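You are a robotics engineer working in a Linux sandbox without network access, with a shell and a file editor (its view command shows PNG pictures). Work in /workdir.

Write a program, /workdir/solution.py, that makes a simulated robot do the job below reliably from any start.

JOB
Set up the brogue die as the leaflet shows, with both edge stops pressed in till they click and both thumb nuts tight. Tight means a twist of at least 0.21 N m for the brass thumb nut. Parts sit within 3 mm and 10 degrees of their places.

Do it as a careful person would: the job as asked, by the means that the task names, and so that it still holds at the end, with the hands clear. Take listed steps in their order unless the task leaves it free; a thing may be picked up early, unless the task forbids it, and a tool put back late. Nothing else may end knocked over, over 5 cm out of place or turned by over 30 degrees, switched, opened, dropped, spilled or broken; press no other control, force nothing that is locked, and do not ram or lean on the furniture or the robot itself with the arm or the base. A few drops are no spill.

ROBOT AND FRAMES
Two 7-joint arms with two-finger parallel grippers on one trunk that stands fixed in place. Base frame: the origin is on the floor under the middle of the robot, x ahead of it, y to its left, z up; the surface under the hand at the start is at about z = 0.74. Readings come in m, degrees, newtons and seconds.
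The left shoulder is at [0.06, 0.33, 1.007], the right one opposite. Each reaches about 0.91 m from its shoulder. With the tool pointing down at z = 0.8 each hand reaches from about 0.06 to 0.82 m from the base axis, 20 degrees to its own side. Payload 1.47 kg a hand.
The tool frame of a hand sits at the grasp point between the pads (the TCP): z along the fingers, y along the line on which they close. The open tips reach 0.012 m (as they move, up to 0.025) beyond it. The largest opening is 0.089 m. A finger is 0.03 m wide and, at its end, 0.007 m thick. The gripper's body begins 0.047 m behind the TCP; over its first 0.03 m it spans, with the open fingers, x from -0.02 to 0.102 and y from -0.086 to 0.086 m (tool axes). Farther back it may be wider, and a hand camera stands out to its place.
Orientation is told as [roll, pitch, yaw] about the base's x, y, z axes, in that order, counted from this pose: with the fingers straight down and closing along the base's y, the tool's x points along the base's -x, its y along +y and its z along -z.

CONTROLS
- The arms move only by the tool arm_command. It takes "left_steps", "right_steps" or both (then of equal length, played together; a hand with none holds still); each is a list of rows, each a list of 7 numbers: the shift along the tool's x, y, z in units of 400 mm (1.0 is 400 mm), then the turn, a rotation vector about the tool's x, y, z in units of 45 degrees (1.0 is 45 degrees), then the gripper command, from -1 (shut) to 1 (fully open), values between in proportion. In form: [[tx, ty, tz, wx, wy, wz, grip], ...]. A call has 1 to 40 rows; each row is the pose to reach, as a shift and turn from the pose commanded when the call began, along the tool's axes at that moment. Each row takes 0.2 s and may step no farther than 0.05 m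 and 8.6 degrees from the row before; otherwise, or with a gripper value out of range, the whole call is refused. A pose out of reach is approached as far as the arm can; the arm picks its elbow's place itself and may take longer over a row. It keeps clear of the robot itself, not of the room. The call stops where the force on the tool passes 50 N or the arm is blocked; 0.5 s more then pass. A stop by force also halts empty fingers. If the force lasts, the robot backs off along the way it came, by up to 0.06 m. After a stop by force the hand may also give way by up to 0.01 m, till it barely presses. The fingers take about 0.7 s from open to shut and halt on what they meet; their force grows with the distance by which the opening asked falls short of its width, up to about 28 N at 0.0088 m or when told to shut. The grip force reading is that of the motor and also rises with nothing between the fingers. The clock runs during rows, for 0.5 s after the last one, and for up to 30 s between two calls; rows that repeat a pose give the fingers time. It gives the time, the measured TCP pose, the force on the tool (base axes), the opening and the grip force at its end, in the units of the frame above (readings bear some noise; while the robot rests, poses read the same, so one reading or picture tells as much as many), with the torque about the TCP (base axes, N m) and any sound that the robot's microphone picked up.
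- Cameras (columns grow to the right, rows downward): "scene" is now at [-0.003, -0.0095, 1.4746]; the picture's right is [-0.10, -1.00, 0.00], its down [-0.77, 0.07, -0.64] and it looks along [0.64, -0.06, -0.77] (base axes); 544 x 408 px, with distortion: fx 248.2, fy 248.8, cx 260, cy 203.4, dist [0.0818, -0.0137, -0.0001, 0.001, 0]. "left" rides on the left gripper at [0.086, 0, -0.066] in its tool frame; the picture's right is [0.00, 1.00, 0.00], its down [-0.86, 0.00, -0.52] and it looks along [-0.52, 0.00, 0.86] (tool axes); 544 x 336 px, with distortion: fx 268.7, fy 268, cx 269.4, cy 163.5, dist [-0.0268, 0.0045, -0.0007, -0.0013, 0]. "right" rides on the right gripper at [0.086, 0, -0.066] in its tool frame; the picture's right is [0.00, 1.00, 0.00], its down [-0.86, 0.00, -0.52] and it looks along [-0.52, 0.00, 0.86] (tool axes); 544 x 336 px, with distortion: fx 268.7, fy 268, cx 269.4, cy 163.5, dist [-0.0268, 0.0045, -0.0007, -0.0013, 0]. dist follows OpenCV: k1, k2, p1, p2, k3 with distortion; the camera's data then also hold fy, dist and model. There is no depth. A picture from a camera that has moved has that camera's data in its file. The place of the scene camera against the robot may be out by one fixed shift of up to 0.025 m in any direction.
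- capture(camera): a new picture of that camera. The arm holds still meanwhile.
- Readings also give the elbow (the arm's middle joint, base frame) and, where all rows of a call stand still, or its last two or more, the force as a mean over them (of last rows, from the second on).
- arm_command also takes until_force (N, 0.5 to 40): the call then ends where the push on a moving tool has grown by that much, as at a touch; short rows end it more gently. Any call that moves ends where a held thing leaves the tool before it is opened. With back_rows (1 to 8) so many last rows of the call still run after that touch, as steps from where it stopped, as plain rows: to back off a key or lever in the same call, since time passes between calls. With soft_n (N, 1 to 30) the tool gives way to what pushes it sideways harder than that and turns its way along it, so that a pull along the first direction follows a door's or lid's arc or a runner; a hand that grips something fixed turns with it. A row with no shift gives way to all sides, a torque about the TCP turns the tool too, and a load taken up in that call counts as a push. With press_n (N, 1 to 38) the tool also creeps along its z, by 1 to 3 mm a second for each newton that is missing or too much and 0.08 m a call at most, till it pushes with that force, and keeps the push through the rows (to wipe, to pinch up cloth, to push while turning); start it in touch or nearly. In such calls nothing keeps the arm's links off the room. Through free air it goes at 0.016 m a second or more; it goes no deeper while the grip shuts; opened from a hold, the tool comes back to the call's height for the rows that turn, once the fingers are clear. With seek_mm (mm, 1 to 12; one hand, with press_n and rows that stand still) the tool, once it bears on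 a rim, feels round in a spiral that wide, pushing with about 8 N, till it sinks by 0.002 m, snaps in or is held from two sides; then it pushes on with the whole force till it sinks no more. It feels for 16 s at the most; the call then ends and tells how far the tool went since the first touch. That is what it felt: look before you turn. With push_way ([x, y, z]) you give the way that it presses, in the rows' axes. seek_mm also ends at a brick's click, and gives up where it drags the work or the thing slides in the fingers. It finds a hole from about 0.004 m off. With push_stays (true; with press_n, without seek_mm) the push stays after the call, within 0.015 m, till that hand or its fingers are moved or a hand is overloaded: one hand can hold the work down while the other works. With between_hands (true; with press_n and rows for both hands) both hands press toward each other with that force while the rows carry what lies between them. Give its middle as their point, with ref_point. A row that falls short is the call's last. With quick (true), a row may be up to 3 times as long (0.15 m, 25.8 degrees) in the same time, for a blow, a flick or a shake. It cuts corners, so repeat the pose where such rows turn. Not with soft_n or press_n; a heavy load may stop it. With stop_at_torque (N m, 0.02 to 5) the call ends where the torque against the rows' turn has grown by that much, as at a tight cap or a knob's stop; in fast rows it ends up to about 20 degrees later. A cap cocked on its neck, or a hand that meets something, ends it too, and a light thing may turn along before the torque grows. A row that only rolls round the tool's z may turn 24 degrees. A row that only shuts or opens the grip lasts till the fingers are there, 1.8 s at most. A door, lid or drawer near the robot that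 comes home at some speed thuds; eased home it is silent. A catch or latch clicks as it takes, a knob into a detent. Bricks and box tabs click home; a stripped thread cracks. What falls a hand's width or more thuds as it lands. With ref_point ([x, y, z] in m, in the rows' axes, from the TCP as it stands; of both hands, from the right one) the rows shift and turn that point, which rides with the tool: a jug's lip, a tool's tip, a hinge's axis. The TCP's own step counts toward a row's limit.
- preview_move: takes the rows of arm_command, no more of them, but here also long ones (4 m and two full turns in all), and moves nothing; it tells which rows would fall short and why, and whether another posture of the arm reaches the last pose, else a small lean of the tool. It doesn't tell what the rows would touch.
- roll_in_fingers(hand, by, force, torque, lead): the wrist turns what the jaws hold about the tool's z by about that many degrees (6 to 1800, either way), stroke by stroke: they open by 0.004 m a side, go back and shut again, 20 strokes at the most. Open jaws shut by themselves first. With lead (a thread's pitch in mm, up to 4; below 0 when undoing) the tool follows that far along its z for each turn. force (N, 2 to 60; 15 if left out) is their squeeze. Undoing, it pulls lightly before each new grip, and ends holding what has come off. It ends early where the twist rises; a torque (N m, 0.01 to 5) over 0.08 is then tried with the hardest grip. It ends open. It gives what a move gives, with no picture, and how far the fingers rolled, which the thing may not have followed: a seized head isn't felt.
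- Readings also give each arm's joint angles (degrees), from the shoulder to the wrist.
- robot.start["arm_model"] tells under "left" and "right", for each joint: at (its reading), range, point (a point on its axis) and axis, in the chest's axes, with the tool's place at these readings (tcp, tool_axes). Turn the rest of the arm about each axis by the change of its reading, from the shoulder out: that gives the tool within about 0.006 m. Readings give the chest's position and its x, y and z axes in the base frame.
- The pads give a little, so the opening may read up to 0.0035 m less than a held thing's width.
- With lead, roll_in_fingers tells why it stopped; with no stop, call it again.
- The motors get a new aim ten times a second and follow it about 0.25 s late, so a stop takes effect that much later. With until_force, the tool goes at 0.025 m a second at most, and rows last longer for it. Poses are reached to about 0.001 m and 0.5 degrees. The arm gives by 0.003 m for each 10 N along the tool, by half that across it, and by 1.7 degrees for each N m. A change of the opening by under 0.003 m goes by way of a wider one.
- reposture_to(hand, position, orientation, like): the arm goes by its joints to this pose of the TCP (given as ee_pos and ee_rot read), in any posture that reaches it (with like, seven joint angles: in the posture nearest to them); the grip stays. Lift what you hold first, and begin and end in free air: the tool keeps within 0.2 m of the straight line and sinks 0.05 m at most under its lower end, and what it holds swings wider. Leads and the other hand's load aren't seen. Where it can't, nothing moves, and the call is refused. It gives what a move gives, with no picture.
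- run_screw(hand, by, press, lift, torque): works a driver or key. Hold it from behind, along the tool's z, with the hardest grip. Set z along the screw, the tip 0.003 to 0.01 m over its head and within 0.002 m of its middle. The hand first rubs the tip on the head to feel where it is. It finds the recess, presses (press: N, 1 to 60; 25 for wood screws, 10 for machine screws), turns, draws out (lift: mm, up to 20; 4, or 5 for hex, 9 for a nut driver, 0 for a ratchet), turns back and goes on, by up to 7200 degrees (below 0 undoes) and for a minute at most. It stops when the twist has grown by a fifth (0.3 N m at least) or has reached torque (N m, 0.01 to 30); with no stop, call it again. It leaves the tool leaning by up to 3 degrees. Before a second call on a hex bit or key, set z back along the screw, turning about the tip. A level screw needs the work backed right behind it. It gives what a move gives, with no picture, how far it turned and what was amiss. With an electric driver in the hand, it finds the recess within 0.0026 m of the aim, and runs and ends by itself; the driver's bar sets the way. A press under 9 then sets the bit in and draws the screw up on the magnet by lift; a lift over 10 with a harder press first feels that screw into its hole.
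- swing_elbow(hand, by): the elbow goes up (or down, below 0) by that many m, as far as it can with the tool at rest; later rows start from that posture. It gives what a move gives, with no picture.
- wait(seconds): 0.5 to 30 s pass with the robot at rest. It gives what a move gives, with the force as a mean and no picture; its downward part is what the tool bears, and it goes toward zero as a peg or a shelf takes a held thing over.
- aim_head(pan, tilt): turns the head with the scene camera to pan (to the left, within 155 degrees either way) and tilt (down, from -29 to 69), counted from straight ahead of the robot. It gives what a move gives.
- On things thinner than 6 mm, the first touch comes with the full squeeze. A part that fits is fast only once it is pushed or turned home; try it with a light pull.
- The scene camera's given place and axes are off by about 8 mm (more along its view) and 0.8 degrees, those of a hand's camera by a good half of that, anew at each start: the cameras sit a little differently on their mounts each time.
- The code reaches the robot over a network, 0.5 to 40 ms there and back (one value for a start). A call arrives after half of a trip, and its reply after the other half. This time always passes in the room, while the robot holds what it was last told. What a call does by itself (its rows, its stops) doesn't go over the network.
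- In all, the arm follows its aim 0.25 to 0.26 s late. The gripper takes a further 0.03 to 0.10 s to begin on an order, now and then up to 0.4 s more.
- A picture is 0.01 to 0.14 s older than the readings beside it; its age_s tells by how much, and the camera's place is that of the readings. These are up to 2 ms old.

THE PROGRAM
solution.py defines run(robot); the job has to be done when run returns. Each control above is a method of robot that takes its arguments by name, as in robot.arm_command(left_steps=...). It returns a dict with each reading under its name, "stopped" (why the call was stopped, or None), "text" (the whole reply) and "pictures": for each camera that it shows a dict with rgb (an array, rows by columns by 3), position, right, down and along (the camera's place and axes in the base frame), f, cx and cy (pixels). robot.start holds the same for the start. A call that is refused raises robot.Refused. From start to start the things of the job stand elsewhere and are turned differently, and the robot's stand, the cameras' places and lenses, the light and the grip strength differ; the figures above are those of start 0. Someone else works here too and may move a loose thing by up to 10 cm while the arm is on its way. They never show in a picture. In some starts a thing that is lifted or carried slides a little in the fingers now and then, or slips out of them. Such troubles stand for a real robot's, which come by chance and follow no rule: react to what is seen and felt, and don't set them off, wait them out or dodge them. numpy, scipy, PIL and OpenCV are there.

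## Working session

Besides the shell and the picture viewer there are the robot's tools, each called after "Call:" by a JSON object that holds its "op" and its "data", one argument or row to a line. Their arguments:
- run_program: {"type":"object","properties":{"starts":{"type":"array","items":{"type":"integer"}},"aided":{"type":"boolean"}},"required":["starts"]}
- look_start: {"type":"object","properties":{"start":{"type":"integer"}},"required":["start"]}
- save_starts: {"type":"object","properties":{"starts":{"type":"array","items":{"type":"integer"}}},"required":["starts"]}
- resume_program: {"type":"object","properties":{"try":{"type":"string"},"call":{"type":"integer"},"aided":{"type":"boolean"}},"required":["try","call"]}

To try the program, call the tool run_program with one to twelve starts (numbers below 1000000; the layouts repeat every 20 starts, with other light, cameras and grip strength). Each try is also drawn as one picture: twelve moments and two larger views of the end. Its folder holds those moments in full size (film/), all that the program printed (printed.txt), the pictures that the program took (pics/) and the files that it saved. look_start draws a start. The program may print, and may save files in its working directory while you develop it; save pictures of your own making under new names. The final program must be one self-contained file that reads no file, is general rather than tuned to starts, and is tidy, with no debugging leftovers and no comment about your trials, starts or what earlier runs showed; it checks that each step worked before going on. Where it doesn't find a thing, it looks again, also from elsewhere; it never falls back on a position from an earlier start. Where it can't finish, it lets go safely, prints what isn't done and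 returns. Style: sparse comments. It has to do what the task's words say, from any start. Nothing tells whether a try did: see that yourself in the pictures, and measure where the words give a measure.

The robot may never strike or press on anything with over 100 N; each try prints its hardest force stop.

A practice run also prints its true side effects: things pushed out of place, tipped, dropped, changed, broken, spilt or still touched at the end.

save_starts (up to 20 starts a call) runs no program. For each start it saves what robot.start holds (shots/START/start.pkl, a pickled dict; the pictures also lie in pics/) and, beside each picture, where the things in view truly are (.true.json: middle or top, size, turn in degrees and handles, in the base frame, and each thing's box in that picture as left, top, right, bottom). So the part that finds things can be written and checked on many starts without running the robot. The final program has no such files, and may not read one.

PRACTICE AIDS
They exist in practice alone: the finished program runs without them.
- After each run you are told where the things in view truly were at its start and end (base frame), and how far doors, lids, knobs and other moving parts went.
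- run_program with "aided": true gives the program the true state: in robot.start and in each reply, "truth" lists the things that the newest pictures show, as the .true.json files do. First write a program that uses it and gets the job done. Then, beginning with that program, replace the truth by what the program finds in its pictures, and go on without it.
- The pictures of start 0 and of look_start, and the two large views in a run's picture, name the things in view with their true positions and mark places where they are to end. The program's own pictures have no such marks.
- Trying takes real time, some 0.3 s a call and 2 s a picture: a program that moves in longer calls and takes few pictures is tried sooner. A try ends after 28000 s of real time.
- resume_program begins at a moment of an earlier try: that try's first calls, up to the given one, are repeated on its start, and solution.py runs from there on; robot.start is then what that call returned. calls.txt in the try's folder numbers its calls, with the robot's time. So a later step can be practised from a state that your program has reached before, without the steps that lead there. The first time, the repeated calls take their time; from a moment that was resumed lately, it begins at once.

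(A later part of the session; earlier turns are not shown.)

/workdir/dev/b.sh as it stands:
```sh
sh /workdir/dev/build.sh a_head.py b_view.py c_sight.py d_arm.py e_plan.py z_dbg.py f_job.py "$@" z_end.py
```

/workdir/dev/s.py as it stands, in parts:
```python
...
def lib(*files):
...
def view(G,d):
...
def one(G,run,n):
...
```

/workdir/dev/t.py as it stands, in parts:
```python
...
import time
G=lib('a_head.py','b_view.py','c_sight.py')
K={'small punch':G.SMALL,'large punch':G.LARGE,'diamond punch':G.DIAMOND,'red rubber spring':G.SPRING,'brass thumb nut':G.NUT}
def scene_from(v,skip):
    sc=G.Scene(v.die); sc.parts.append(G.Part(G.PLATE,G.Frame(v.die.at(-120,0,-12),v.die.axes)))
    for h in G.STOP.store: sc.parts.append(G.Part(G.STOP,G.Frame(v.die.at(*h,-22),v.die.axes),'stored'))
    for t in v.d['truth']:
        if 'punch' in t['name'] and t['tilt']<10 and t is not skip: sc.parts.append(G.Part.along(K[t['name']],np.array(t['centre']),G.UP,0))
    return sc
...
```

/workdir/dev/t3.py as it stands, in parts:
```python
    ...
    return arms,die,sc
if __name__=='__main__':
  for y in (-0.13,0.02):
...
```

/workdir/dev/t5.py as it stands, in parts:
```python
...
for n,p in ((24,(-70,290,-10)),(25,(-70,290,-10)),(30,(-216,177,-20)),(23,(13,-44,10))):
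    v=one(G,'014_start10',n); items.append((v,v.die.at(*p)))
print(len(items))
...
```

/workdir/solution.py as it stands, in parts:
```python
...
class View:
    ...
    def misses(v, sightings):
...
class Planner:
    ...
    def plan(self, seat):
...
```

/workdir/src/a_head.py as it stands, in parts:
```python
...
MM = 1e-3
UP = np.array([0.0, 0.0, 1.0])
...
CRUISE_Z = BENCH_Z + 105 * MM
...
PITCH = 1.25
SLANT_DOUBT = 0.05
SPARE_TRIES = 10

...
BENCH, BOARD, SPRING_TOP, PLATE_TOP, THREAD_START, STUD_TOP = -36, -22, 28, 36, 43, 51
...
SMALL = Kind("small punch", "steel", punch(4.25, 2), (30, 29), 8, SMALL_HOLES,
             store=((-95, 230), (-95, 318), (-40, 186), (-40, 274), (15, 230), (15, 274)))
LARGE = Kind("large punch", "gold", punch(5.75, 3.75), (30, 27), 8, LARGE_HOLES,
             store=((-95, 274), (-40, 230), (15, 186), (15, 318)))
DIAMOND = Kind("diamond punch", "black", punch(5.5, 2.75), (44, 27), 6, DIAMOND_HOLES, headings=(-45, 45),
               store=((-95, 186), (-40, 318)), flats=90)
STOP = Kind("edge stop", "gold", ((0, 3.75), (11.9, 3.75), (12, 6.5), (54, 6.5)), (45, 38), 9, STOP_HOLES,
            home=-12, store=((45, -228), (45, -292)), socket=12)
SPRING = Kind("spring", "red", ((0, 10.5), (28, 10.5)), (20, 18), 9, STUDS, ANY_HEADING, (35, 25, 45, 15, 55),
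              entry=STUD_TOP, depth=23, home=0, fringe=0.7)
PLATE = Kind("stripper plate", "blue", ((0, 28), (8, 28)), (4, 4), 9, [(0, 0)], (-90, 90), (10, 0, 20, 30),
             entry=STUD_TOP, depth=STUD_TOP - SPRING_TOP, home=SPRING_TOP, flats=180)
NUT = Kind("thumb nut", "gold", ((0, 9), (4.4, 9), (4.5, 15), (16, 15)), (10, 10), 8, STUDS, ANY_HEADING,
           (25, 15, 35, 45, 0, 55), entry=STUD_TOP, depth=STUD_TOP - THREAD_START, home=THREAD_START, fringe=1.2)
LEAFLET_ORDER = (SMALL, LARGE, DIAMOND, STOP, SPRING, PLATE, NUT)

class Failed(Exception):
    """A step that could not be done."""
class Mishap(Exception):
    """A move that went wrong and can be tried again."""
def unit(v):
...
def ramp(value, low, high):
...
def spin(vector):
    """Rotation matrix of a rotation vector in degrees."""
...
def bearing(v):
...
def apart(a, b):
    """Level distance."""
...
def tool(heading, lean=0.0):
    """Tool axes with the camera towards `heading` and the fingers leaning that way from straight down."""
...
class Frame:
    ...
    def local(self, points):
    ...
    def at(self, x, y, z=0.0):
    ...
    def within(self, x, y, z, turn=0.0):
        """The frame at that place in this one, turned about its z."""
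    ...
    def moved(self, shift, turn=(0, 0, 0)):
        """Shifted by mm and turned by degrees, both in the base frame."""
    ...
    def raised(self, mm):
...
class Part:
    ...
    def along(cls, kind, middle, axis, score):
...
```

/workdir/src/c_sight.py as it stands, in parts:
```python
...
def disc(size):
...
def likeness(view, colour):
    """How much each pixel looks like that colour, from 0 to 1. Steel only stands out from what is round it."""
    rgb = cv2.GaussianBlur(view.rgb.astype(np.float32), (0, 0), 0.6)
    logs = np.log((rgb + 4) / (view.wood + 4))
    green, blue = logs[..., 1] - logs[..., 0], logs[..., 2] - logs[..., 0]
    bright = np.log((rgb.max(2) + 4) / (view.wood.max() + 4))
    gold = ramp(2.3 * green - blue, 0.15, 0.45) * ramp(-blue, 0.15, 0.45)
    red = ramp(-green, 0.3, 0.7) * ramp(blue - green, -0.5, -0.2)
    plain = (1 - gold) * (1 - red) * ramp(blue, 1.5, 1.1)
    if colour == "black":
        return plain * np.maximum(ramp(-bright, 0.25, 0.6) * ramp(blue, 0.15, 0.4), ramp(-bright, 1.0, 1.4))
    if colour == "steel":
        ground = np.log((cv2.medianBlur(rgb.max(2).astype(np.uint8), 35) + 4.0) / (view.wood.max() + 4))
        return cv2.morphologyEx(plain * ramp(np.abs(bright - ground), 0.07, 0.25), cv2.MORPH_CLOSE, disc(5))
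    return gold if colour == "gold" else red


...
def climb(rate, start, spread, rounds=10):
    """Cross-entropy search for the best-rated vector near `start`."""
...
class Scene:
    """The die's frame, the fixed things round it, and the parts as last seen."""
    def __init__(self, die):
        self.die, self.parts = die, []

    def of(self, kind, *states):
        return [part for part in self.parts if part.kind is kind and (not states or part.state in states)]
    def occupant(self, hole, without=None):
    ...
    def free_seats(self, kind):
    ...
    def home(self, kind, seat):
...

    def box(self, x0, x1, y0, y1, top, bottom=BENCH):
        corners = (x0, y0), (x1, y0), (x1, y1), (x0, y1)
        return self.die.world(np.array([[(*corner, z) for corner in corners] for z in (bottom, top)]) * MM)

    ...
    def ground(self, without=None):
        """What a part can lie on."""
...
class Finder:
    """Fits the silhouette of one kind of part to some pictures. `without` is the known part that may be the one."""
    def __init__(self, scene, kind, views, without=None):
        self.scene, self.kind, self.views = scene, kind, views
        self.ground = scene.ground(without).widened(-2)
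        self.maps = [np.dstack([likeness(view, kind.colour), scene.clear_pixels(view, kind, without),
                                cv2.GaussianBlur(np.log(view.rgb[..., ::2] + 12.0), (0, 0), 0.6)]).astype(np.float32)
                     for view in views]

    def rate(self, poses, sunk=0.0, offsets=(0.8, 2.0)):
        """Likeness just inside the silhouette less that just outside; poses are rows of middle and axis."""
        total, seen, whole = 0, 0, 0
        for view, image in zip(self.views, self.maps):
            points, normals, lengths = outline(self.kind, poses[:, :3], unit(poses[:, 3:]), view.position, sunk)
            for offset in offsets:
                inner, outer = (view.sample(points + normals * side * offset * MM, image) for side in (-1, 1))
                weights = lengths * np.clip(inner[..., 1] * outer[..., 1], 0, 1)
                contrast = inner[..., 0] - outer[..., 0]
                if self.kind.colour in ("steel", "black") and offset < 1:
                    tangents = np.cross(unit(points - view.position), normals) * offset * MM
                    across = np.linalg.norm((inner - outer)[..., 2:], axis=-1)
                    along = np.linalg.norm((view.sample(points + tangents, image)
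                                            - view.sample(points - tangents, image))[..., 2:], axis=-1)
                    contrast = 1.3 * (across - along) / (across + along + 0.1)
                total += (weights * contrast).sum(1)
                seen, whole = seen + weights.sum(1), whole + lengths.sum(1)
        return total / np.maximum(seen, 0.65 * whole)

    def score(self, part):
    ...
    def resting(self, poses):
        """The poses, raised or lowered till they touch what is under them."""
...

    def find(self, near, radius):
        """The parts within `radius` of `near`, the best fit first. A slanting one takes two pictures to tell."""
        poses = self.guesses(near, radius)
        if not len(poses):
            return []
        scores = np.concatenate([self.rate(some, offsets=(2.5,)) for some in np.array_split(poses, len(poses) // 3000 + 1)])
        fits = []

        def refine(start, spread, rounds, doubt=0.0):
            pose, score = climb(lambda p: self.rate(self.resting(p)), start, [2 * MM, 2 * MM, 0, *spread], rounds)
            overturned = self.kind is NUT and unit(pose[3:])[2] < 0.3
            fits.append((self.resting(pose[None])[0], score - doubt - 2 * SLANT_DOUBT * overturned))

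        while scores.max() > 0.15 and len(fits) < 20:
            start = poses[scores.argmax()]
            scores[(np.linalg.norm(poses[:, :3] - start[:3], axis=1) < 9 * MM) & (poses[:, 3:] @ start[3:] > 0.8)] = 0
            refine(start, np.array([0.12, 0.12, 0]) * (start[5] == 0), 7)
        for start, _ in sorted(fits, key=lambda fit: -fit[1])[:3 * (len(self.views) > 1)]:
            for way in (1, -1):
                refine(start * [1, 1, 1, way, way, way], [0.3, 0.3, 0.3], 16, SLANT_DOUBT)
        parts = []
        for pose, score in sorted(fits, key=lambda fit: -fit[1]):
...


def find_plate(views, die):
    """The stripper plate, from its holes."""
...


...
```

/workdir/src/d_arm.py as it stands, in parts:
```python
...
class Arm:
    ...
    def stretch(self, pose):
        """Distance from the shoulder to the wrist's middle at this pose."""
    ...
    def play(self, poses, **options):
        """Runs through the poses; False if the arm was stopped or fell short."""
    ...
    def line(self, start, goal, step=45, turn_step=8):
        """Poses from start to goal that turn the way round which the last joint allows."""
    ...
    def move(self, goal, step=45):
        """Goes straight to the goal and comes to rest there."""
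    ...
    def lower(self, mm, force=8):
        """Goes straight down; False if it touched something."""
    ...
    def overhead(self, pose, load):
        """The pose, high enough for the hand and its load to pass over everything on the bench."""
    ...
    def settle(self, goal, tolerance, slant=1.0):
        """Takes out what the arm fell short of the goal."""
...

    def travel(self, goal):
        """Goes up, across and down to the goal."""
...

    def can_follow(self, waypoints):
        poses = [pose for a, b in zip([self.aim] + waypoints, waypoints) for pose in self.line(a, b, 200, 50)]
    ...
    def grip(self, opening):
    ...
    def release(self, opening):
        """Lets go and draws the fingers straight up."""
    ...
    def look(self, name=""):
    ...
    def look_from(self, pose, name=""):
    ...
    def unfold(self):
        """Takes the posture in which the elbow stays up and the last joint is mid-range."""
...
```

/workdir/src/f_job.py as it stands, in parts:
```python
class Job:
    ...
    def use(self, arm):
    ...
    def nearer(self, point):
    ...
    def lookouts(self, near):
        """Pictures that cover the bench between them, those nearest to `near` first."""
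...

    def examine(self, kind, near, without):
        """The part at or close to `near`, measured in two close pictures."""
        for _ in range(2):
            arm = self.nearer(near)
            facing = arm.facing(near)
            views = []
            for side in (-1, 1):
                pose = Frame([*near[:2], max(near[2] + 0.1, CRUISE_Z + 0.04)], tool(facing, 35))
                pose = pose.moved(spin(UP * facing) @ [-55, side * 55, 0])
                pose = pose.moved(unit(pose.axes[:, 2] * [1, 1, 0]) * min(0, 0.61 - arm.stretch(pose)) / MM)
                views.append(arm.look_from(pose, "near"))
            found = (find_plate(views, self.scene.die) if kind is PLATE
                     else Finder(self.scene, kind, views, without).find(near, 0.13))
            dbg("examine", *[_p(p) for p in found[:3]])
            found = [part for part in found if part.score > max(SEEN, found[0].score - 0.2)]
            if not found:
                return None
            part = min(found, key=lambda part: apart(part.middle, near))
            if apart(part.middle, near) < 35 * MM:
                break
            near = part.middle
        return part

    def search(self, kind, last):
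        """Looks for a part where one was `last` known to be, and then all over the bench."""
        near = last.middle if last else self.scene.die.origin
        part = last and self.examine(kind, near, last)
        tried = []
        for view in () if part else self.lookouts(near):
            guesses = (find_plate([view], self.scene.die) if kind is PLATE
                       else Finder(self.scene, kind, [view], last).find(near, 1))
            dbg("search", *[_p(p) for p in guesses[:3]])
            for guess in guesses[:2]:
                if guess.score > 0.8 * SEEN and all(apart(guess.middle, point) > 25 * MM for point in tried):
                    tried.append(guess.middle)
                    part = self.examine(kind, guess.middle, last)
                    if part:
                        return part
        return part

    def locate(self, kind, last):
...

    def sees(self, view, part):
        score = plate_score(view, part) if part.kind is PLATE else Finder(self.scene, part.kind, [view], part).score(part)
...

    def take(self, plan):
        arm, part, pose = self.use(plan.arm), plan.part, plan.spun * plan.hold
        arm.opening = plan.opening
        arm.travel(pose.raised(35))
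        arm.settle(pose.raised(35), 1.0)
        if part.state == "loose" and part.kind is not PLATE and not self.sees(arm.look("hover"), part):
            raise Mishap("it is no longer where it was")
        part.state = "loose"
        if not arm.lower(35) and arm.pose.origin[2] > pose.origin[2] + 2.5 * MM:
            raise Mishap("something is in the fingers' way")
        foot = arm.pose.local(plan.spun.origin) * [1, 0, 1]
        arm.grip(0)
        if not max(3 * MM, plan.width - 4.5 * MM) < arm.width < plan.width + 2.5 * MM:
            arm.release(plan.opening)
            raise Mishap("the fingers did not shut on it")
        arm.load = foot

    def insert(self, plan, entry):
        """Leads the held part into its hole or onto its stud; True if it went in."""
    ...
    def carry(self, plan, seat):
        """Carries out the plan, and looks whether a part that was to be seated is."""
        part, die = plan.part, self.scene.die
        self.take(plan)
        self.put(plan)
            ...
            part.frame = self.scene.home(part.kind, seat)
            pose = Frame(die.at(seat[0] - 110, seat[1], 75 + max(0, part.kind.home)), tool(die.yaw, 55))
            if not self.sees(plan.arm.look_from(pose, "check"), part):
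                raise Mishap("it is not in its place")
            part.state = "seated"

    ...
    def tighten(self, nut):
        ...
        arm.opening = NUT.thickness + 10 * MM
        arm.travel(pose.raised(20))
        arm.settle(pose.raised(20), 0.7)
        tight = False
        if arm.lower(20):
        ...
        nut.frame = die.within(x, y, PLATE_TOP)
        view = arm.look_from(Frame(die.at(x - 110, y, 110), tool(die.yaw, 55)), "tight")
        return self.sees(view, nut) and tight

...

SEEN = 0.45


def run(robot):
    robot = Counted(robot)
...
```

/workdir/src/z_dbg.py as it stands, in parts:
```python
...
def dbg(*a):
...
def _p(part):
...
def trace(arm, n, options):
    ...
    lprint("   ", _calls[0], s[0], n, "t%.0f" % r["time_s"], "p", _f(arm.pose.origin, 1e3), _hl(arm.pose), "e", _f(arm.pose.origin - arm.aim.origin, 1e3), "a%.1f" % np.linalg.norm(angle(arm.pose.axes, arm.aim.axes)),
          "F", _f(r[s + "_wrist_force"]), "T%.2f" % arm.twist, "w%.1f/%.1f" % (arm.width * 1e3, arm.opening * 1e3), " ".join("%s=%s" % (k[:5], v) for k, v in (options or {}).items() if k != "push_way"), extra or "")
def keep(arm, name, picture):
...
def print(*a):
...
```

View /workdir/dev/v.png

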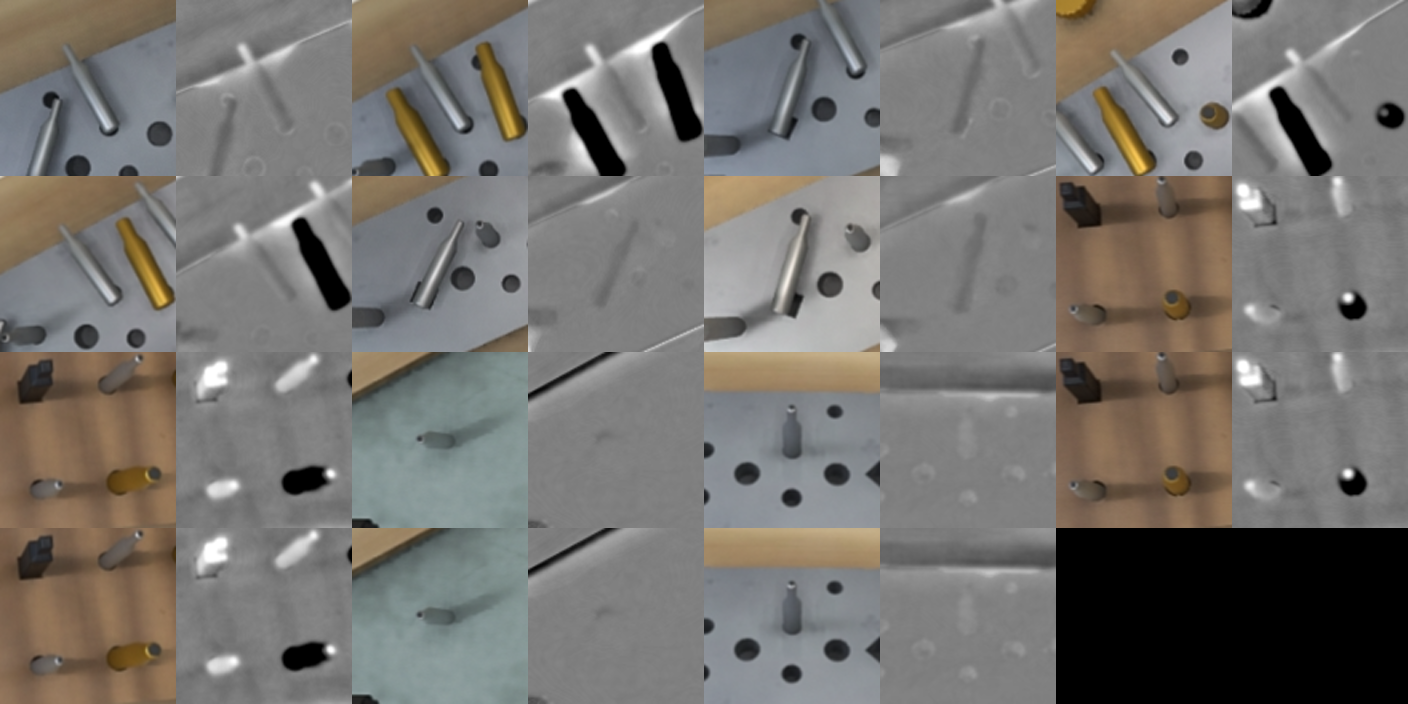

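```bash
cd /workdir; cp -r src dev/src_v1; python3 - <<'E'
import re
def sub(f,a,b,n=1):
    s=open('src/'+f).read(); assert s.count(a)>=1,(f,a); open('src/'+f,'w').write(s.replace(a,b) if n==0 else s.replace(a,b,n))
sub('c_sight.py','''        ground = np.log((cv2.medianBlur(rgb.max(2).astype(np.uint8), 35) + 4.0) / (view.wood.max() + 4))
        return cv2.morphologyEx(plain * ramp(np.abs(bright - ground), 0.07, 0.25), cv2.MORPH_CLOSE, disc(5))
''','''        ground = cv2.medianBlur(view.rgb, 35) + 4.0
        tint = np.log(ground[..., 2] / ground[..., 0] * (view.wood[0] + 4) / (view.wood[2] + 4))
        shade = np.abs(np.log((rgb.max(2) + 4) / ground.max(2)))
        # On wood only the hue counts, as a shadow would pass for steel.
        differs = np.maximum(ramp(blue - tint, 0.1, 0.22), ramp(tint, 0.25, 0.45) * ramp(shade, 0.07, 0.25))
        return cv2.morphologyEx(plain * np.maximum(differs, ramp(tint - blue, 0.3, 0.5) * (tint > 1.1)),
                                cv2.MORPH_CLOSE, disc(5))
''')
sub('c_sight.py','''contrast = 1.3 * (across - along) / (across + along + 0.1)''','''contrast = 1.3 * (across - along) / (across + along + 0.1) * (0.4 + 0.6 * inner[..., 0])''')
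E
cd dev; python3 t.py | grep -v large | cut -c1-200; cat > t6.py <<'E'
from s import *
G=lib('a_head.py','b_view.py','c_sight.py')
K={k.name:k for k in G.LEAFLET_ORDER}
def scene(v):
    sc=G.Scene(v.die); sc.parts=[G.Part(K[n],G.Frame(o,a),s) for n,o,a,s in v.d['parts']]; return sc
def P(sc,p): return '[%s t%.0f d%.0f s%.2f]'%((sc.die.local(p.middle)*1e3).round(1).tolist(),p.tilt,G.bearing(p.frame.axes[:,2]),p.score)
if __name__=='__main__':
  for ns in ((24,25),(27,28),(30,31),(33,34)):
    vs=[one(G,'014_start10',n) for n in ns]; sc=scene(vs[0]); last=sc.of(G.SMALL,'loose')[0]
    F=G.Finder(sc,G.SMALL,vs,last)
    print(ns,*[P(sc,p) for p in F.find(last.middle,0.13)[:3]],'rack %.2f'%F.score(G.Part(G.SMALL,sc.die.within(-95,318,-22))),'empty %.2f'%F.score(G.Part(G.SMALL,sc.die.within(-95,230,-22))))
E
python3 t6.py
```

```text
start16 small 34.1,45.3,4.0 tilt 90 yaw -83.0 | e[0.7, -1.2, 0.2] t90 d8 s0.60 e[-10.8, 26.6, 0.2] t90 d-37 s0.39 5.4s
start16 small 35.3,-41.7,4.0 tilt 90 yaw -86.0 | e[0.8, 0.2, 0.2] t90 d5 s0.59 e[11.6, -19.7, 0.2] t90 d-85 s0.38 5.4s
start16 small 15.0,76.2,4.0 tilt 90 yaw -128.0 | e[0.3, 1.5, 0.2] t90 d-37 s0.49 e[-16.2, 26.8, 0.2] t90 d-89 s0.35 5.4s
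start16 diamond -61.9,26.1,-17.0 tilt 90 yaw -85.0 | e[0.1, -3.2, 18.5] t90 d-175 s0.41 e[13.3, 6.0, 22.5] t90 d-172 s0.21 4.8s
start17 small 32.1,-41.9,3.8 tilt 90 yaw -81.0 | e[0.8, -0.3, 0.4] t90 d9 s0.65 e[-20.9, -3.3, 0.4] t90 d-175 s0.40 4.7s
start17 small 32.1,3.1,3.8 tilt 90 yaw -82.0 | e[-0.8, -1.2, 0.4] t90 d8 s0.58 e[-25.7, -3.3, 0.4] t90 d-2 s0.39 4.4s
start17 small 11.0,73.1,3.8 tilt 90 yaw -138.0 | e[-0.7, -1.5, 0.4] t90 d-49 s0.62 e[-10.5, 25.1, 0.4] t90 d101 s0.31 5.5s
start17 diamond -76.0,31.0,-8.2 tilt 66 yaw -107.0 | e[-3.7, 0.4, 4.2] t90 d-11 s0.45 e[13.2, -1.8, 6.9] t90 d-10 s0.36 5.4s
start19 small 15.9,77.9,4.2 tilt 90 yaw -130.0 | e[-0.1, 0.8, 0.0] t90 d-40 s0.51 e[-17.3, 27.8, 0.0] t90 d94 s0.36 5.0s
start19 diamond -76.1,29.8,-7.8 tilt 66 yaw -101.0 | e[-3.6, 1.1, 3.8] t90 d170 s0.48 e[12.5, -0.9, 3.8] t90 d-5 s0.39 4.8s
start19 diamond -70.4,312.8,-7.8 tilt 90 yaw -121.0 | e[0.6, -0.2, -0.7] t90 d149 s0.79 e[14.3, -8.7, -0.7] t90 d-32 s0.49 5.3s
start20 diamond -81.0,23.8,-3.9 tilt 57 yaw -97.0 | e[2.1, 2.4, 5.4] t90 d180 s0.39 e[-16.2, 2.0, 5.4] t90 d-5 s0.32 5.1s
(24, 25) [[-95.9, 319.3, 10.5] t0 d0 s0.43] [[-26.1, 364.6, -31.8] t90 d2 s0.27] [[-44.2, 363.4, -22.0] t90 d-176 s0.27] rack 0.60 empty 0.11
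(27, 28) [[-175.6, 183.0, -31.8] t90 d87 s0.39] [[-96.1, 318.5, 10.5] t0 d0 s0.38] [[-175.7, 202.4, -31.8] t90 d88 s0.31] rack 0.54 empty 0.13
(30, 31) [[-216.3, 176.9, -11.5] t0 d0 s0.62] [[-152.8, 91.5, -2.6] t90 d95 s0.37] [[-218.5, 161.0, -31.8] t90 d-97 s0.36] rack 0.01 empty 0.03
(33, 34) [[-216.5, 177.2, -11.5] t0 d0 s0.65] [[-151.5, 95.0, -4.7] t95 d-92 s0.39] [[-151.8, 69.1, -2.6] t90 d93 s0.37] rack 0.01 empty 0.03
```

```bash
cd /workdir/dev; sed -i 's/G.Frame(v.die.at(-120,0,-12),v.die.axes)/v.die.within(-120,0,-12,90)/' t.py; python3 t.py | grep "diamond" | cut -c1-200
```

```text
start16 diamond -61.9,26.1,-17.0 tilt 90 yaw -85.0 | e[-0.0, -1.5, 0.5] t90 d-175 s0.78 e[17.0, -0.0, 19.5] t0 d0 s0.25 4.7s
start17 diamond -76.0,31.0,-8.2 tilt 66 yaw -107.0 | e[-0.5, -0.1, -0.3] t69 d163 s0.73 e[17.7, -5.6, -8.3] t90 d-24 s0.34 4.5s
start19 diamond -76.1,29.8,-7.8 tilt 66 yaw -101.0 | e[-0.2, -0.1, -0.1] t67 d168 s0.66 e[-15.8, 5.4, 9.3] t90 d156 s0.25 5.7s
start19 diamond -70.4,312.8,-7.8 tilt 90 yaw -121.0 | e[0.6, -0.2, -0.7] t90 d149 s0.79 e[14.3, -8.7, -0.7] t90 d-32 s0.49 7.5s
start20 diamond -81.0,23.8,-3.9 tilt 57 yaw -97.0 | e[-0.7, 0.4, -0.6] t56 d172 s0.65 e[17.6, -2.7, -12.6] t90 d165 s0.21 6.0s
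```

```bash
cd /workdir; cat > dev/ed.py <<'E'
def sub(f,a,b,n=1):
    s=open('/workdir/src/'+f).read(); assert s.count(a)>=1,(f,a); assert n==0 or s.count(a)==1,('multi',f,a); open('/workdir/src/'+f,'w').write(s.replace(a,b))
def cut(f,a,b,new):
    """replace from the start of a up to the start of b"""
    s=open('/workdir/src/'+f).read(); i=s.index(a); j=s.index(b,i+1) if b else len(s); open('/workdir/src/'+f,'w').write(s[:i]+new+s[j:])
E
cd dev; python3 - <<'E'
from ed import *
sub('a_head.py','SLANT_DOUBT = 0.05\n','SEEN = 0.45\nSLANT_DOUBT = 0.05\nMISS_DOUBT = 0.12\n')
sub('f_job.py','SEEN = 0.45\n\n\n','')
sub('a_head.py','LEAFLET_ORDER = (SMALL, LARGE, DIAMOND, STOP, SPRING, PLATE, NUT)','PUNCHES = (SMALL, LARGE, DIAMOND)\nLEAFLET_ORDER = (*PUNCHES, STOP, SPRING, PLATE, NUT)')
sub('c_sight.py','''        self.die, self.parts = die, []
''','''        self.die, self.parts = die, []
        self.misses = []  # parts as they were believed to lie when the fingers missed them
''')
sub('c_sight.py','''    def box(self, x0''','''    def sockets(self, kind, without):
        """The ways in which a part of the kind can stand in a free hole or on a free stud."""
        for host in [host for host in PUNCHES if host.thickness >= kind.thickness] if kind in PUNCHES else [kind]:
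            for seat in self.free_seats(host):
                yield Part(kind, self.home(host, seat), "seated" if host is kind and kind is not STOP else "loose")
            for hole in host.store:
                if not self.occupant(hole, without):
                    yield Part(kind, self.die.within(*hole, BOARD), "stored")

    def doubt(self, part):
        return MISS_DOUBT * sum(miss.kind is part.kind and apart(miss.middle, part.middle) < 8 * MM
                                for miss in self.misses)

    def box(self, x0''')
sub('c_sight.py','self.scene, self.kind, self.views = scene, kind, views','self.scene, self.kind, self.views, self.without = scene, kind, views, without')
cut('c_sight.py','    def find(self, near, radius):','def find_plate','''    def fits(self, near, radius):
        """The best-fitting poses and their scores. A slanting one takes two pictures to tell."""
        poses, fits = self.guesses(near, radius), []
        if not len(poses):
            return fits
        batches = np.array_split(poses, len(poses) // 3000 + 1)
        scores = np.concatenate([self.rate(batch, offsets=(2.5,)) for batch in batches])

        def refine(start, spread, rounds, doubt=0.0):
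            pose, score = climb(lambda p: self.rate(self.resting(p)), start, [2 * MM, 2 * MM, 0, *spread], rounds)
            overturned = self.kind is NUT and unit(pose[3:])[2] < 0.3
            fits.append((self.resting(pose[None])[0], score - doubt - 2 * SLANT_DOUBT * overturned))

        while scores.max() > 0.15 and len(fits) < 20:
            start = poses[scores.argmax()]
            scores[(np.linalg.norm(poses[:, :3] - start[:3], axis=1) < 9 * MM) & (poses[:, 3:] @ start[3:] > 0.8)] = 0
            refine(start, np.array([0.12, 0.12, 0]) * (start[5] == 0), 7)
        for start, _ in sorted(fits, key=lambda fit: -fit[1])[:3 * (len(self.views) > 1)]:
            for way in (1, -1):
                refine(start * [1, 1, 1, way, way, way], [0.3, 0.3, 0.3], 16, SLANT_DOUBT)
        return fits

    def find(self, near, radius):
        """The parts within `radius` of `near`, the likeliest first."""
        found = [Part.along(self.kind, pose[:3], unit(pose[3:]), score) for pose, score in self.fits(near, radius)]
        for part in self.scene.sockets(self.kind, self.without):
            if apart(part.middle, near) < radius:
                part.score = 1.15 * self.score(part)
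                found.append(part)
        for part in found:
            part.score -= self.scene.doubt(part)
        parts = []
        for part in sorted(found, key=lambda part: -part.score):
            if all(apart(part.middle, other.middle) > 16 * MM for other in parts):
                parts.append(part)
        return parts


''')
cut('f_job.py','    def examine(','    def sees(','''    def examine(self, kind, near, without):
        """The likeliest part at or close to `near`, measured in two close pictures."""
        for _ in range(2):
            arm = self.nearer(near)
            facing = arm.facing(near)
            views = []
            for side in (-1, 1):
                pose = Frame([*near[:2], max(near[2] + 0.1, CRUISE_Z + 0.04)], tool(facing, 35))
                pose = pose.moved(spin(UP * facing) @ [-55, side * 55, 0])
                pose = pose.moved(unit(pose.axes[:, 2] * [1, 1, 0]) * min(0, 0.61 - arm.stretch(pose)) / MM)
                views.append(arm.look_from(pose, "near"))
            found = (find_plate(views, self.scene.die) if kind is PLATE
                     else Finder(self.scene, kind, views, without).find(near, 0.13))
            dbg("examine", *[_p(p) for p in found[:3]])
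            part = max(found, key=lambda part: part.score - 1.5 * apart(part.middle, near), default=None)
            if part is None or part.score < 0.7 * SEEN or apart(part.middle, near) < 35 * MM:
                break
            near = part.middle
        return part

    def sightings(self, kind, last):
        """What is seen where a part was `last` known to be, and then all over the bench."""
        near, tried = last.middle if last else self.scene.die.origin, []
        if last:
            yield self.examine(kind, near, last)
        for view in self.lookouts(near):
            guesses = (find_plate([view], self.scene.die) if kind is PLATE
                       else Finder(self.scene, kind, [view], last).find(near, 1))
            dbg("search", *[_p(p) for p in guesses[:3]])
            for guess in guesses[:2]:
                if guess.score > 0.8 * SEEN and all(apart(guess.middle, point) > 25 * MM for point in tried):
                    tried.append(guess.middle)
                    yield self.examine(kind, guess.middle, last)

    def locate(self, kind, last):
        """Replaces what was known of a loose part by what is seen now."""
        best = None
        for part in filter(None, self.sightings(kind, last)):
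            best = part if best is None or part.score > best.score else best
            if best.score > SEEN:
                break
        if best is None or best.score < SEEN / 2:
            raise Failed(f"a {kind.name} was not found")
        self.scene.parts = [part for part in self.scene.parts if part is not last] + [best]
        return best

''')
cut('f_job.py','    def take(','    def insert(','''    def take(self, plan):
        arm, part, pose = self.use(plan.arm), plan.part, plan.spun * plan.hold
        arm.opening = plan.opening
        arm.travel(pose.raised(35), 1.0)
        part.state = "loose"
        if not part.kind.store and not self.scene.doubt(part) and not self.sees(arm.look("hover"), part):
            raise Mishap("it is no longer where it was")
        if not arm.lower(35) and arm.pose.origin[2] > pose.origin[2] + 2.5 * MM:
            raise Mishap("something is in the fingers' way")
        foot = arm.pose.local(plan.spun.origin) * [1, 0, 1]
        arm.grip(0)
        if not max(3 * MM, plan.width - 4.5 * MM) < arm.width < plan.width + 2.5 * MM:
            arm.release(plan.opening)
            raise Mishap("the fingers did not shut on it")
        arm.load = foot

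''')
sub('f_job.py','''        part.state = "loose"
        if arm.load is not None:
            try:''','''        part.state = "loose"
        if arm.load is None:
            self.scene.misses.append(Part(part.kind, part.frame))
        else:
            try:''')
sub('f_job.py','''            pose = Frame(die.at(seat[0] - 110, seat[1], 75 + max(0, part.kind.home)), tool(die.yaw, 55))
            if not self.sees(plan.arm.look_from(pose, "check"), part):
                raise Mishap("it is not in its place")
''','''            if part.kind is not STOP and not self.check(plan.arm, part):
                raise Mishap("it is not in its place")
''')
sub('f_job.py','part, die = plan.part, self.scene.die\n','part = plan.part\n')
sub('f_job.py','''    def take(self''','''    def check(self, arm, part):
        """Looks from the side whether the part is in its place in the die."""
        die = self.scene.die
        x, y, z = die.local(part.middle) / MM
        pose = Frame(die.at(x - 65, y + arm.sign * 115, max(90, z + 60)), tool(die.yaw, 30))
        return self.sees(arm.look_from(pose, "check"), part)

    def take(self''')
sub('f_job.py','''        view = arm.look_from(Frame(die.at(x - 110, y, 110), tool(die.yaw, 55)), "tight")
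        return self.sees(view, nut) and tight''','''        return self.check(arm, nut) and tight''')
sub('f_job.py','''        arm.travel(pose.raised(20))
        arm.settle(pose.raised(20), 0.7)
''','''        arm.travel(pose.raised(20), 0.7)
''')
cut('d_arm.py','    def travel(','    def can_follow(','''    def travel(self, goal, tolerance=3.0):
        """Goes up, across and down to the goal."""
        for _ in range(3):
            up, over = self.overhead(self.aim, self.load), self.overhead(goal, self.load)
            poses = []
            for start, end, step in ((self.aim, up, 20), (up, over, 45), (over, goal, 20)):
                if np.linalg.norm(end.origin - start.origin) > 0.1 * MM or not np.allclose(start.axes, end.axes):
                    poses += self.line(start, end, step) + [end]
            if self.play(poses + [goal] * 2):
                self.settle(goal, tolerance)
                if self.miss(goal) < 5:
                    return
            self.move(self.overhead(self.aim, self.load), 20)
            self.unfold()
        raise Mishap("the arm did not get there")

''')
sub('z_dbg.py','''"w%.1f/%.1f" % (arm.width * 1e3, arm.opening * 1e3),''','''"w%.1f/%.1f" % (arm.width * 1e3, arm.opening * 1e3), "q" + ",".join("%.0f" % q for q in np.array(r[s + "_joint angles"])[[2, 4, 5, 6]]),''')
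E
sh b.sh; grep -n "def run" ../solution.py
```

```text
1364:def run(robot):
1379:def run(robot):
```

Call:
{"op": "run_program", "data": {
  "starts": [10],
  "aided": true
}}

```text
start 10: the program ran to its end; ended at 1145 s after 450 calls; force stops 0; side effects: none; picture: runs/015_start10/film.png
truly, at the start (base frame, m): large punch middle [0.54, 0.244, 0.778], turned -90.0 degrees; large punch middle [0.595, 0.2, 0.778], turned -90.0 degrees; large punch middle [0.65, 0.288, 0.778], turned -90.0 degrees; large punch middle [0.65, 0.156, 0.778], turned -90.0 degrees; small punch middle [0.54, 0.288, 0.778], turned -90.0 degrees; small punch middle [0.54, 0.2, 0.778], turned -90.0 degrees; small punch middle [0.595, 0.244, 0.778], turned -90.0 degrees; small punch middle [0.595, 0.156, 0.778], turned -90.0 degrees; small punch middle [0.65, 0.244, 0.778], turned -90.0 degrees; small punch middle [0.65, 0.2, 0.778], turned -90.0 degrees; diamond punch middle [0.54, 0.156, 0.778], turned -90.0 degrees; diamond punch middle [0.595, 0.288, 0.778], turned -90.0 degrees; blue stripper plate middle [0.515, -0.03, 0.768], turned -90.0 degrees; red rubber spring middle [0.439, -0.023, 0.75], turned -91.0 degrees; red rubber spring middle [0.796, -0.267, 0.75], turned -85.0 degrees; brass thumb nut middle [0.522, -0.205, 0.762], turned 69.0 degrees
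truly, at the end (base frame, m): large punch middle [0.635, 0.036, 0.786], turned -89.0 degrees; small punch middle [0.648, 0.014, 0.786], turned -102.0 degrees; small punch middle [0.622, 0.014, 0.786], turned -79.0 degrees; diamond punch middle [0.635, 0.058, 0.786], turned -135.0 degrees; blue stripper plate middle [0.636, -0.03, 0.808], turned -90.0 degrees; red rubber spring middle [0.635, 0.086, 0.79], turned 179.0 degrees; brass thumb nut middle [0.635, -0.146, 0.82], turned -27.0 degrees; yellow edge stop middle [0.672, 0.036, 0.792], turned -90.0 degrees; brass thumb nut middle [0.635, 0.086, 0.82], turned -146.0 degrees; black heel top piece middle [0.507, -0.457, 0.759], turned 0.0 degrees; orange heel lift middle [0.503, -0.538, 0.758], turned 0.0 degrees; left-foot cork filler middle [0.613, -0.457, 0.757], turned 0.0 degrees; cream heel lift middle [0.583, -0.538, 0.758], turned 0.0 degrees; left-foot parts board middle [0.625, -0.557, 0.747], turned -90.0 degrees; red heel lift middle [0.668, -0.538, 0.758], turned 0.0 degrees; left-foot treaded outsole middle [0.62, -0.64, 0.758], turned 0.0 degrees
diamond punch: it is not in its place; looking again
The die is set up: punches in, edge stops clicked, plate on its springs, thumb nuts tight.
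```

```bash
cd /workdir; L=runs/015_start10/log.txt; grep -n "PART\|PRINT\|plan\|sees\|examine\|search\|reach" $L | cut -c1-150 | sed 's/  */ /g' | awk '/PART small|PART large/{next} {print}' | head -90
```

```text
113: # plan seat left cost 24 h45 l35 -> h0 l35 [ 13. -44. 0.] open 18.5 24 True
130: # sees small[13.0,-44.0,10.0 tilt0 dir0 s0.84 loose] 0.77
132: # plan seat left cost 20 h-75 l35 -> h0 l35 [13. -0. 0.] open 18.5 24 True
146: # sees small[13.0,-0.0,10.0 tilt0 dir0 s0.49 loose] 0.76
148: # plan seat left cost 9 h15 l35 -> h0 l35 [13. 44. 0.] open 18.5 24 True
162: # sees small[13.0,44.0,10.0 tilt0 dir0 s0.94 loose] 0.69
164: # plan seat left cost 38 h-60 l35 -> h0 l35 [-13. -44. 0.] open 18.5 24 True
177: # sees small[-13.0,-44.0,10.0 tilt0 dir0 s0.62 loose] 0.62
179: # plan seat left cost 26 h-15 l35 -> h0 l35 [-13. 0. 0.] open 18.5 24 True
193: # sees small[-13.0,0.0,10.0 tilt0 dir0 s0.87 loose] 0.41
195: # plan seat left cost 23 h0 l35 -> h0 l35 [-13. 44. 0.] open 18.5 21 True
210: # sees small[-13.0,44.0,10.0 tilt0 dir0 s0.74 loose] 0.49
212: # plan seat left cost 43 h60 l35 -> h0 l35 [ 0. -66. 0.] open 21.5 24 True
227: # sees large[0.0,-66.0,10.0 tilt0 dir0 s0.67 loose] 0.68
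229: # plan seat left cost 33 h-15 l35 -> h0 l35 [ -0. -22. 0.] open 21.5 24 True
243: # sees large[-0.0,-22.0,10.0 tilt0 dir0 s0.82 loose] 0.85
245: # plan seat left cost 22 h-15 l35 -> h0 l35 [ 0. 22. 0.] open 21.5 24 True
259: # sees large[0.0,22.0,10.0 tilt0 dir0 s0.81 loose] 0.73
261: # plan seat left cost 23 h0 l35 -> h0 l35 [-0. 66. 0.] open 21.5 12 True
274: # sees large[-0.0,66.0,10.0 tilt0 dir0 s0.81 loose] 0.83
275: # PART diamond[-95.0,186.0,2.5 tilt0 dir0 s0.86 stored] (0, -88)
276: # plan seat left cost 40 h-90 l35 -> h-45 l35 [ 0. -88. 0.] open 15.5 24 True
289: # sees diamond[0.0,-88.0,10.0 tilt0 dir0 s0.86 loose] 0.45
290: # PART diamond[-40.0,318.0,2.5 tilt0 dir0 s0.97 stored] (0, 88)
291: # plan seat left cost 28 h0 l35 -> h-45 l35 [-0. 88. 0.] open 15.5 15 True
305: # sees diamond[-0.0,88.0,10.0 tilt0 dir0 s0.97 loose] 0.18
306:PRINT diamond punch: it is not in its place; looking again
312: # examine diamond[-0.0,88.0,10.0 tilt0 dir0 s0.69 seated] diamond[-117.4,106.9,2.5 tilt90 dir-89 s0.18 loose] diamond[-118.1,87.1,2.5 tilt90 dir
313: # PART edge[45.0,-228.0,5.0 tilt0 dir0 s1.01 stored] (37, 66)
314: # plan seat right cost 13 h0 l35 -> h0 l35 [37. 66. 0.] open 23.0 14 True
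330: # PART edge[45.0,-292.0,5.0 tilt0 dir0 s1.00 stored] (37, -66)
331: # plan seat right cost 7 h0 l35 -> h0 l35 [ 37. -66. 0.] open 23.0 12 True
350: # examine spring[161.3,-237.5,-25.5 tilt90 dir-175 s0.97 loose]
351: # PART spring[161.3,-237.5,-25.5 tilt90 dir-175 s0.97 loose] (0, -115)
352: # plan lay right cost 51 h5 l60 -> h0 l-30 [ -90. -320. -22.] open 35.0 1 True
356: # sees spring[161.3,-237.5,-25.5 tilt90 dir-175 s0.97 loose] 1.00
368: # examine spring[-88.4,-322.4,-8.0 tilt0 dir0 s0.96 loose]
369: # PART spring[-88.4,-322.4,-8.0 tilt0 dir0 s0.96 loose] (0, -115)
370: # plan seat right cost 14 h-75 l35 -> h0 l35 [ -0. -115. 51.] open 35.0 15 True
374: # sees spring[-88.4,-322.4,-8.0 tilt0 dir0 s0.96 loose] 1.00
387: # sees spring[-0.0,-115.0,14.0 tilt0 dir0 s0.96 loose] 1.01
394: # examine spring[-195.8,7.0,-25.5 tilt90 dir179 s0.97 loose]
395: # PART spring[-195.8,7.0,-25.5 tilt90 dir179 s0.97 loose] (0, 115)
396: # plan lay left cost 28 h179 l-20 -> h30 l70 [-210. 80. -36.] open 35.0 10 False
397: # plan lay right cost 28 h179 l-20 -> h-30 l70 [-210. 0. -36.] open 35.0 10 True
401: # sees spring[-195.8,7.0,-25.5 tilt90 dir179 s0.97 loose] 1.00
413: # examine spring[-208.2,1.6,-22.0 tilt0 dir0 s0.97 loose]
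414: # PART spring[-208.2,1.6,-22.0 tilt0 dir0 s0.97 loose] (0, 115)
415: # plan seat left cost 16 h-105 l35 -> h0 l35 [ 0. 115. 51.] open 35.0 30 True
421: # sees spring[-208.2,1.6,-22.0 tilt0 dir0 s0.97 loose] 1.00
433: # sees spring[0.0,115.0,14.0 tilt0 dir0 s0.97 loose] 1.01
441: # examine stripper[-120.0,0.1,-7.6 tilt0 dir100 s1.00 loose]
442: # PART stripper[-120.0,0.1,-7.6 tilt0 dir100 s1.00 loose] (0, 0)
443: # plan seat right cost 14 h90 l10 -> h90 l10 [ 0. 0. 51.] open 70.0 24 True
447: # sees stripper[-120.0,0.1,-7.6 tilt0 dir100 s1.00 loose] 1.00
459: # sees stripper[0.0,0.0,32.0 tilt0 dir0 s1.00 loose] 0.76
466: # examine thumb[-112.9,-174.9,-14.0 tilt0 dir0 s0.83 loose] thumb[-0.0,-115.0,51.0 tilt0 dir0 s0.00 seated]
467: # PART thumb[-112.9,-174.9,-14.0 tilt0 dir0 s0.83 loose] (0, -115)
468: # plan seat right cost 10 h90 l25 -> h15 l25 [ -0. -115. 51.] open 44.0 33 True
472: # sees thumb[-112.9,-174.9,-14.0 tilt0 dir0 s0.83 loose] 0.97
483: # sees thumb[-0.0,-115.0,51.0 tilt0 dir0 s0.83 loose] 0.49
489: # examine thumb[-215.0,-141.8,-28.0 tilt0 dir0 s0.89 loose]
490: # PART thumb[-215.0,-141.8,-28.0 tilt0 dir0 s0.89 loose] (0, 115)
491: # plan seat left cost 25 h-60 l25 -> h-30 l25 [ 0. 115. 51.] open 44.0 33 False
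492: # plan seat right cost 28 h-90 l25 -> h30 l25 [ 0. 115. 51.] open 44.0 33 True
496: # sees thumb[-215.0,-141.8,-28.0 tilt0 dir0 s0.89 loose] 0.98
508: # sees thumb[0.0,115.0,51.0 tilt0 dir0 s0.89 loose] 0.25
525: # sees thumb[-0.0,-115.0,44.0 tilt0 dir0 s0.83 seated] 0.52
531: 426 l 25 t984 p 635.0,85.6,842.5 h127 l0 e 0.0,0.4,-1.0 a150.0 F -0.6,-1.1,-0.7 T-0.01 w44.8/44.8 q-80,-89,100,-175 ['left hand out of reach,
535: 430 l 25 t1084 p 635.5,86.2,838.6 h127 l-1 e 0.5,1.0,-0.2 a149.8 F 0.6,0.1,-0.5 T0.01 w44.8/44.8 q-83,-87,97,-176 ['left hand out of reach, a
543: # sees thumb[0.0,115.0,44.0 tilt0 dir0 s0.89 seated] 0.57
556: # sees thumb[-0.0,-115.0,44.0 tilt0 dir0 s0.83 seated] 0.44
557:PRINT The die is set up: punches in, edge stops clicked, plate on its springs, thumb nuts tight.
```

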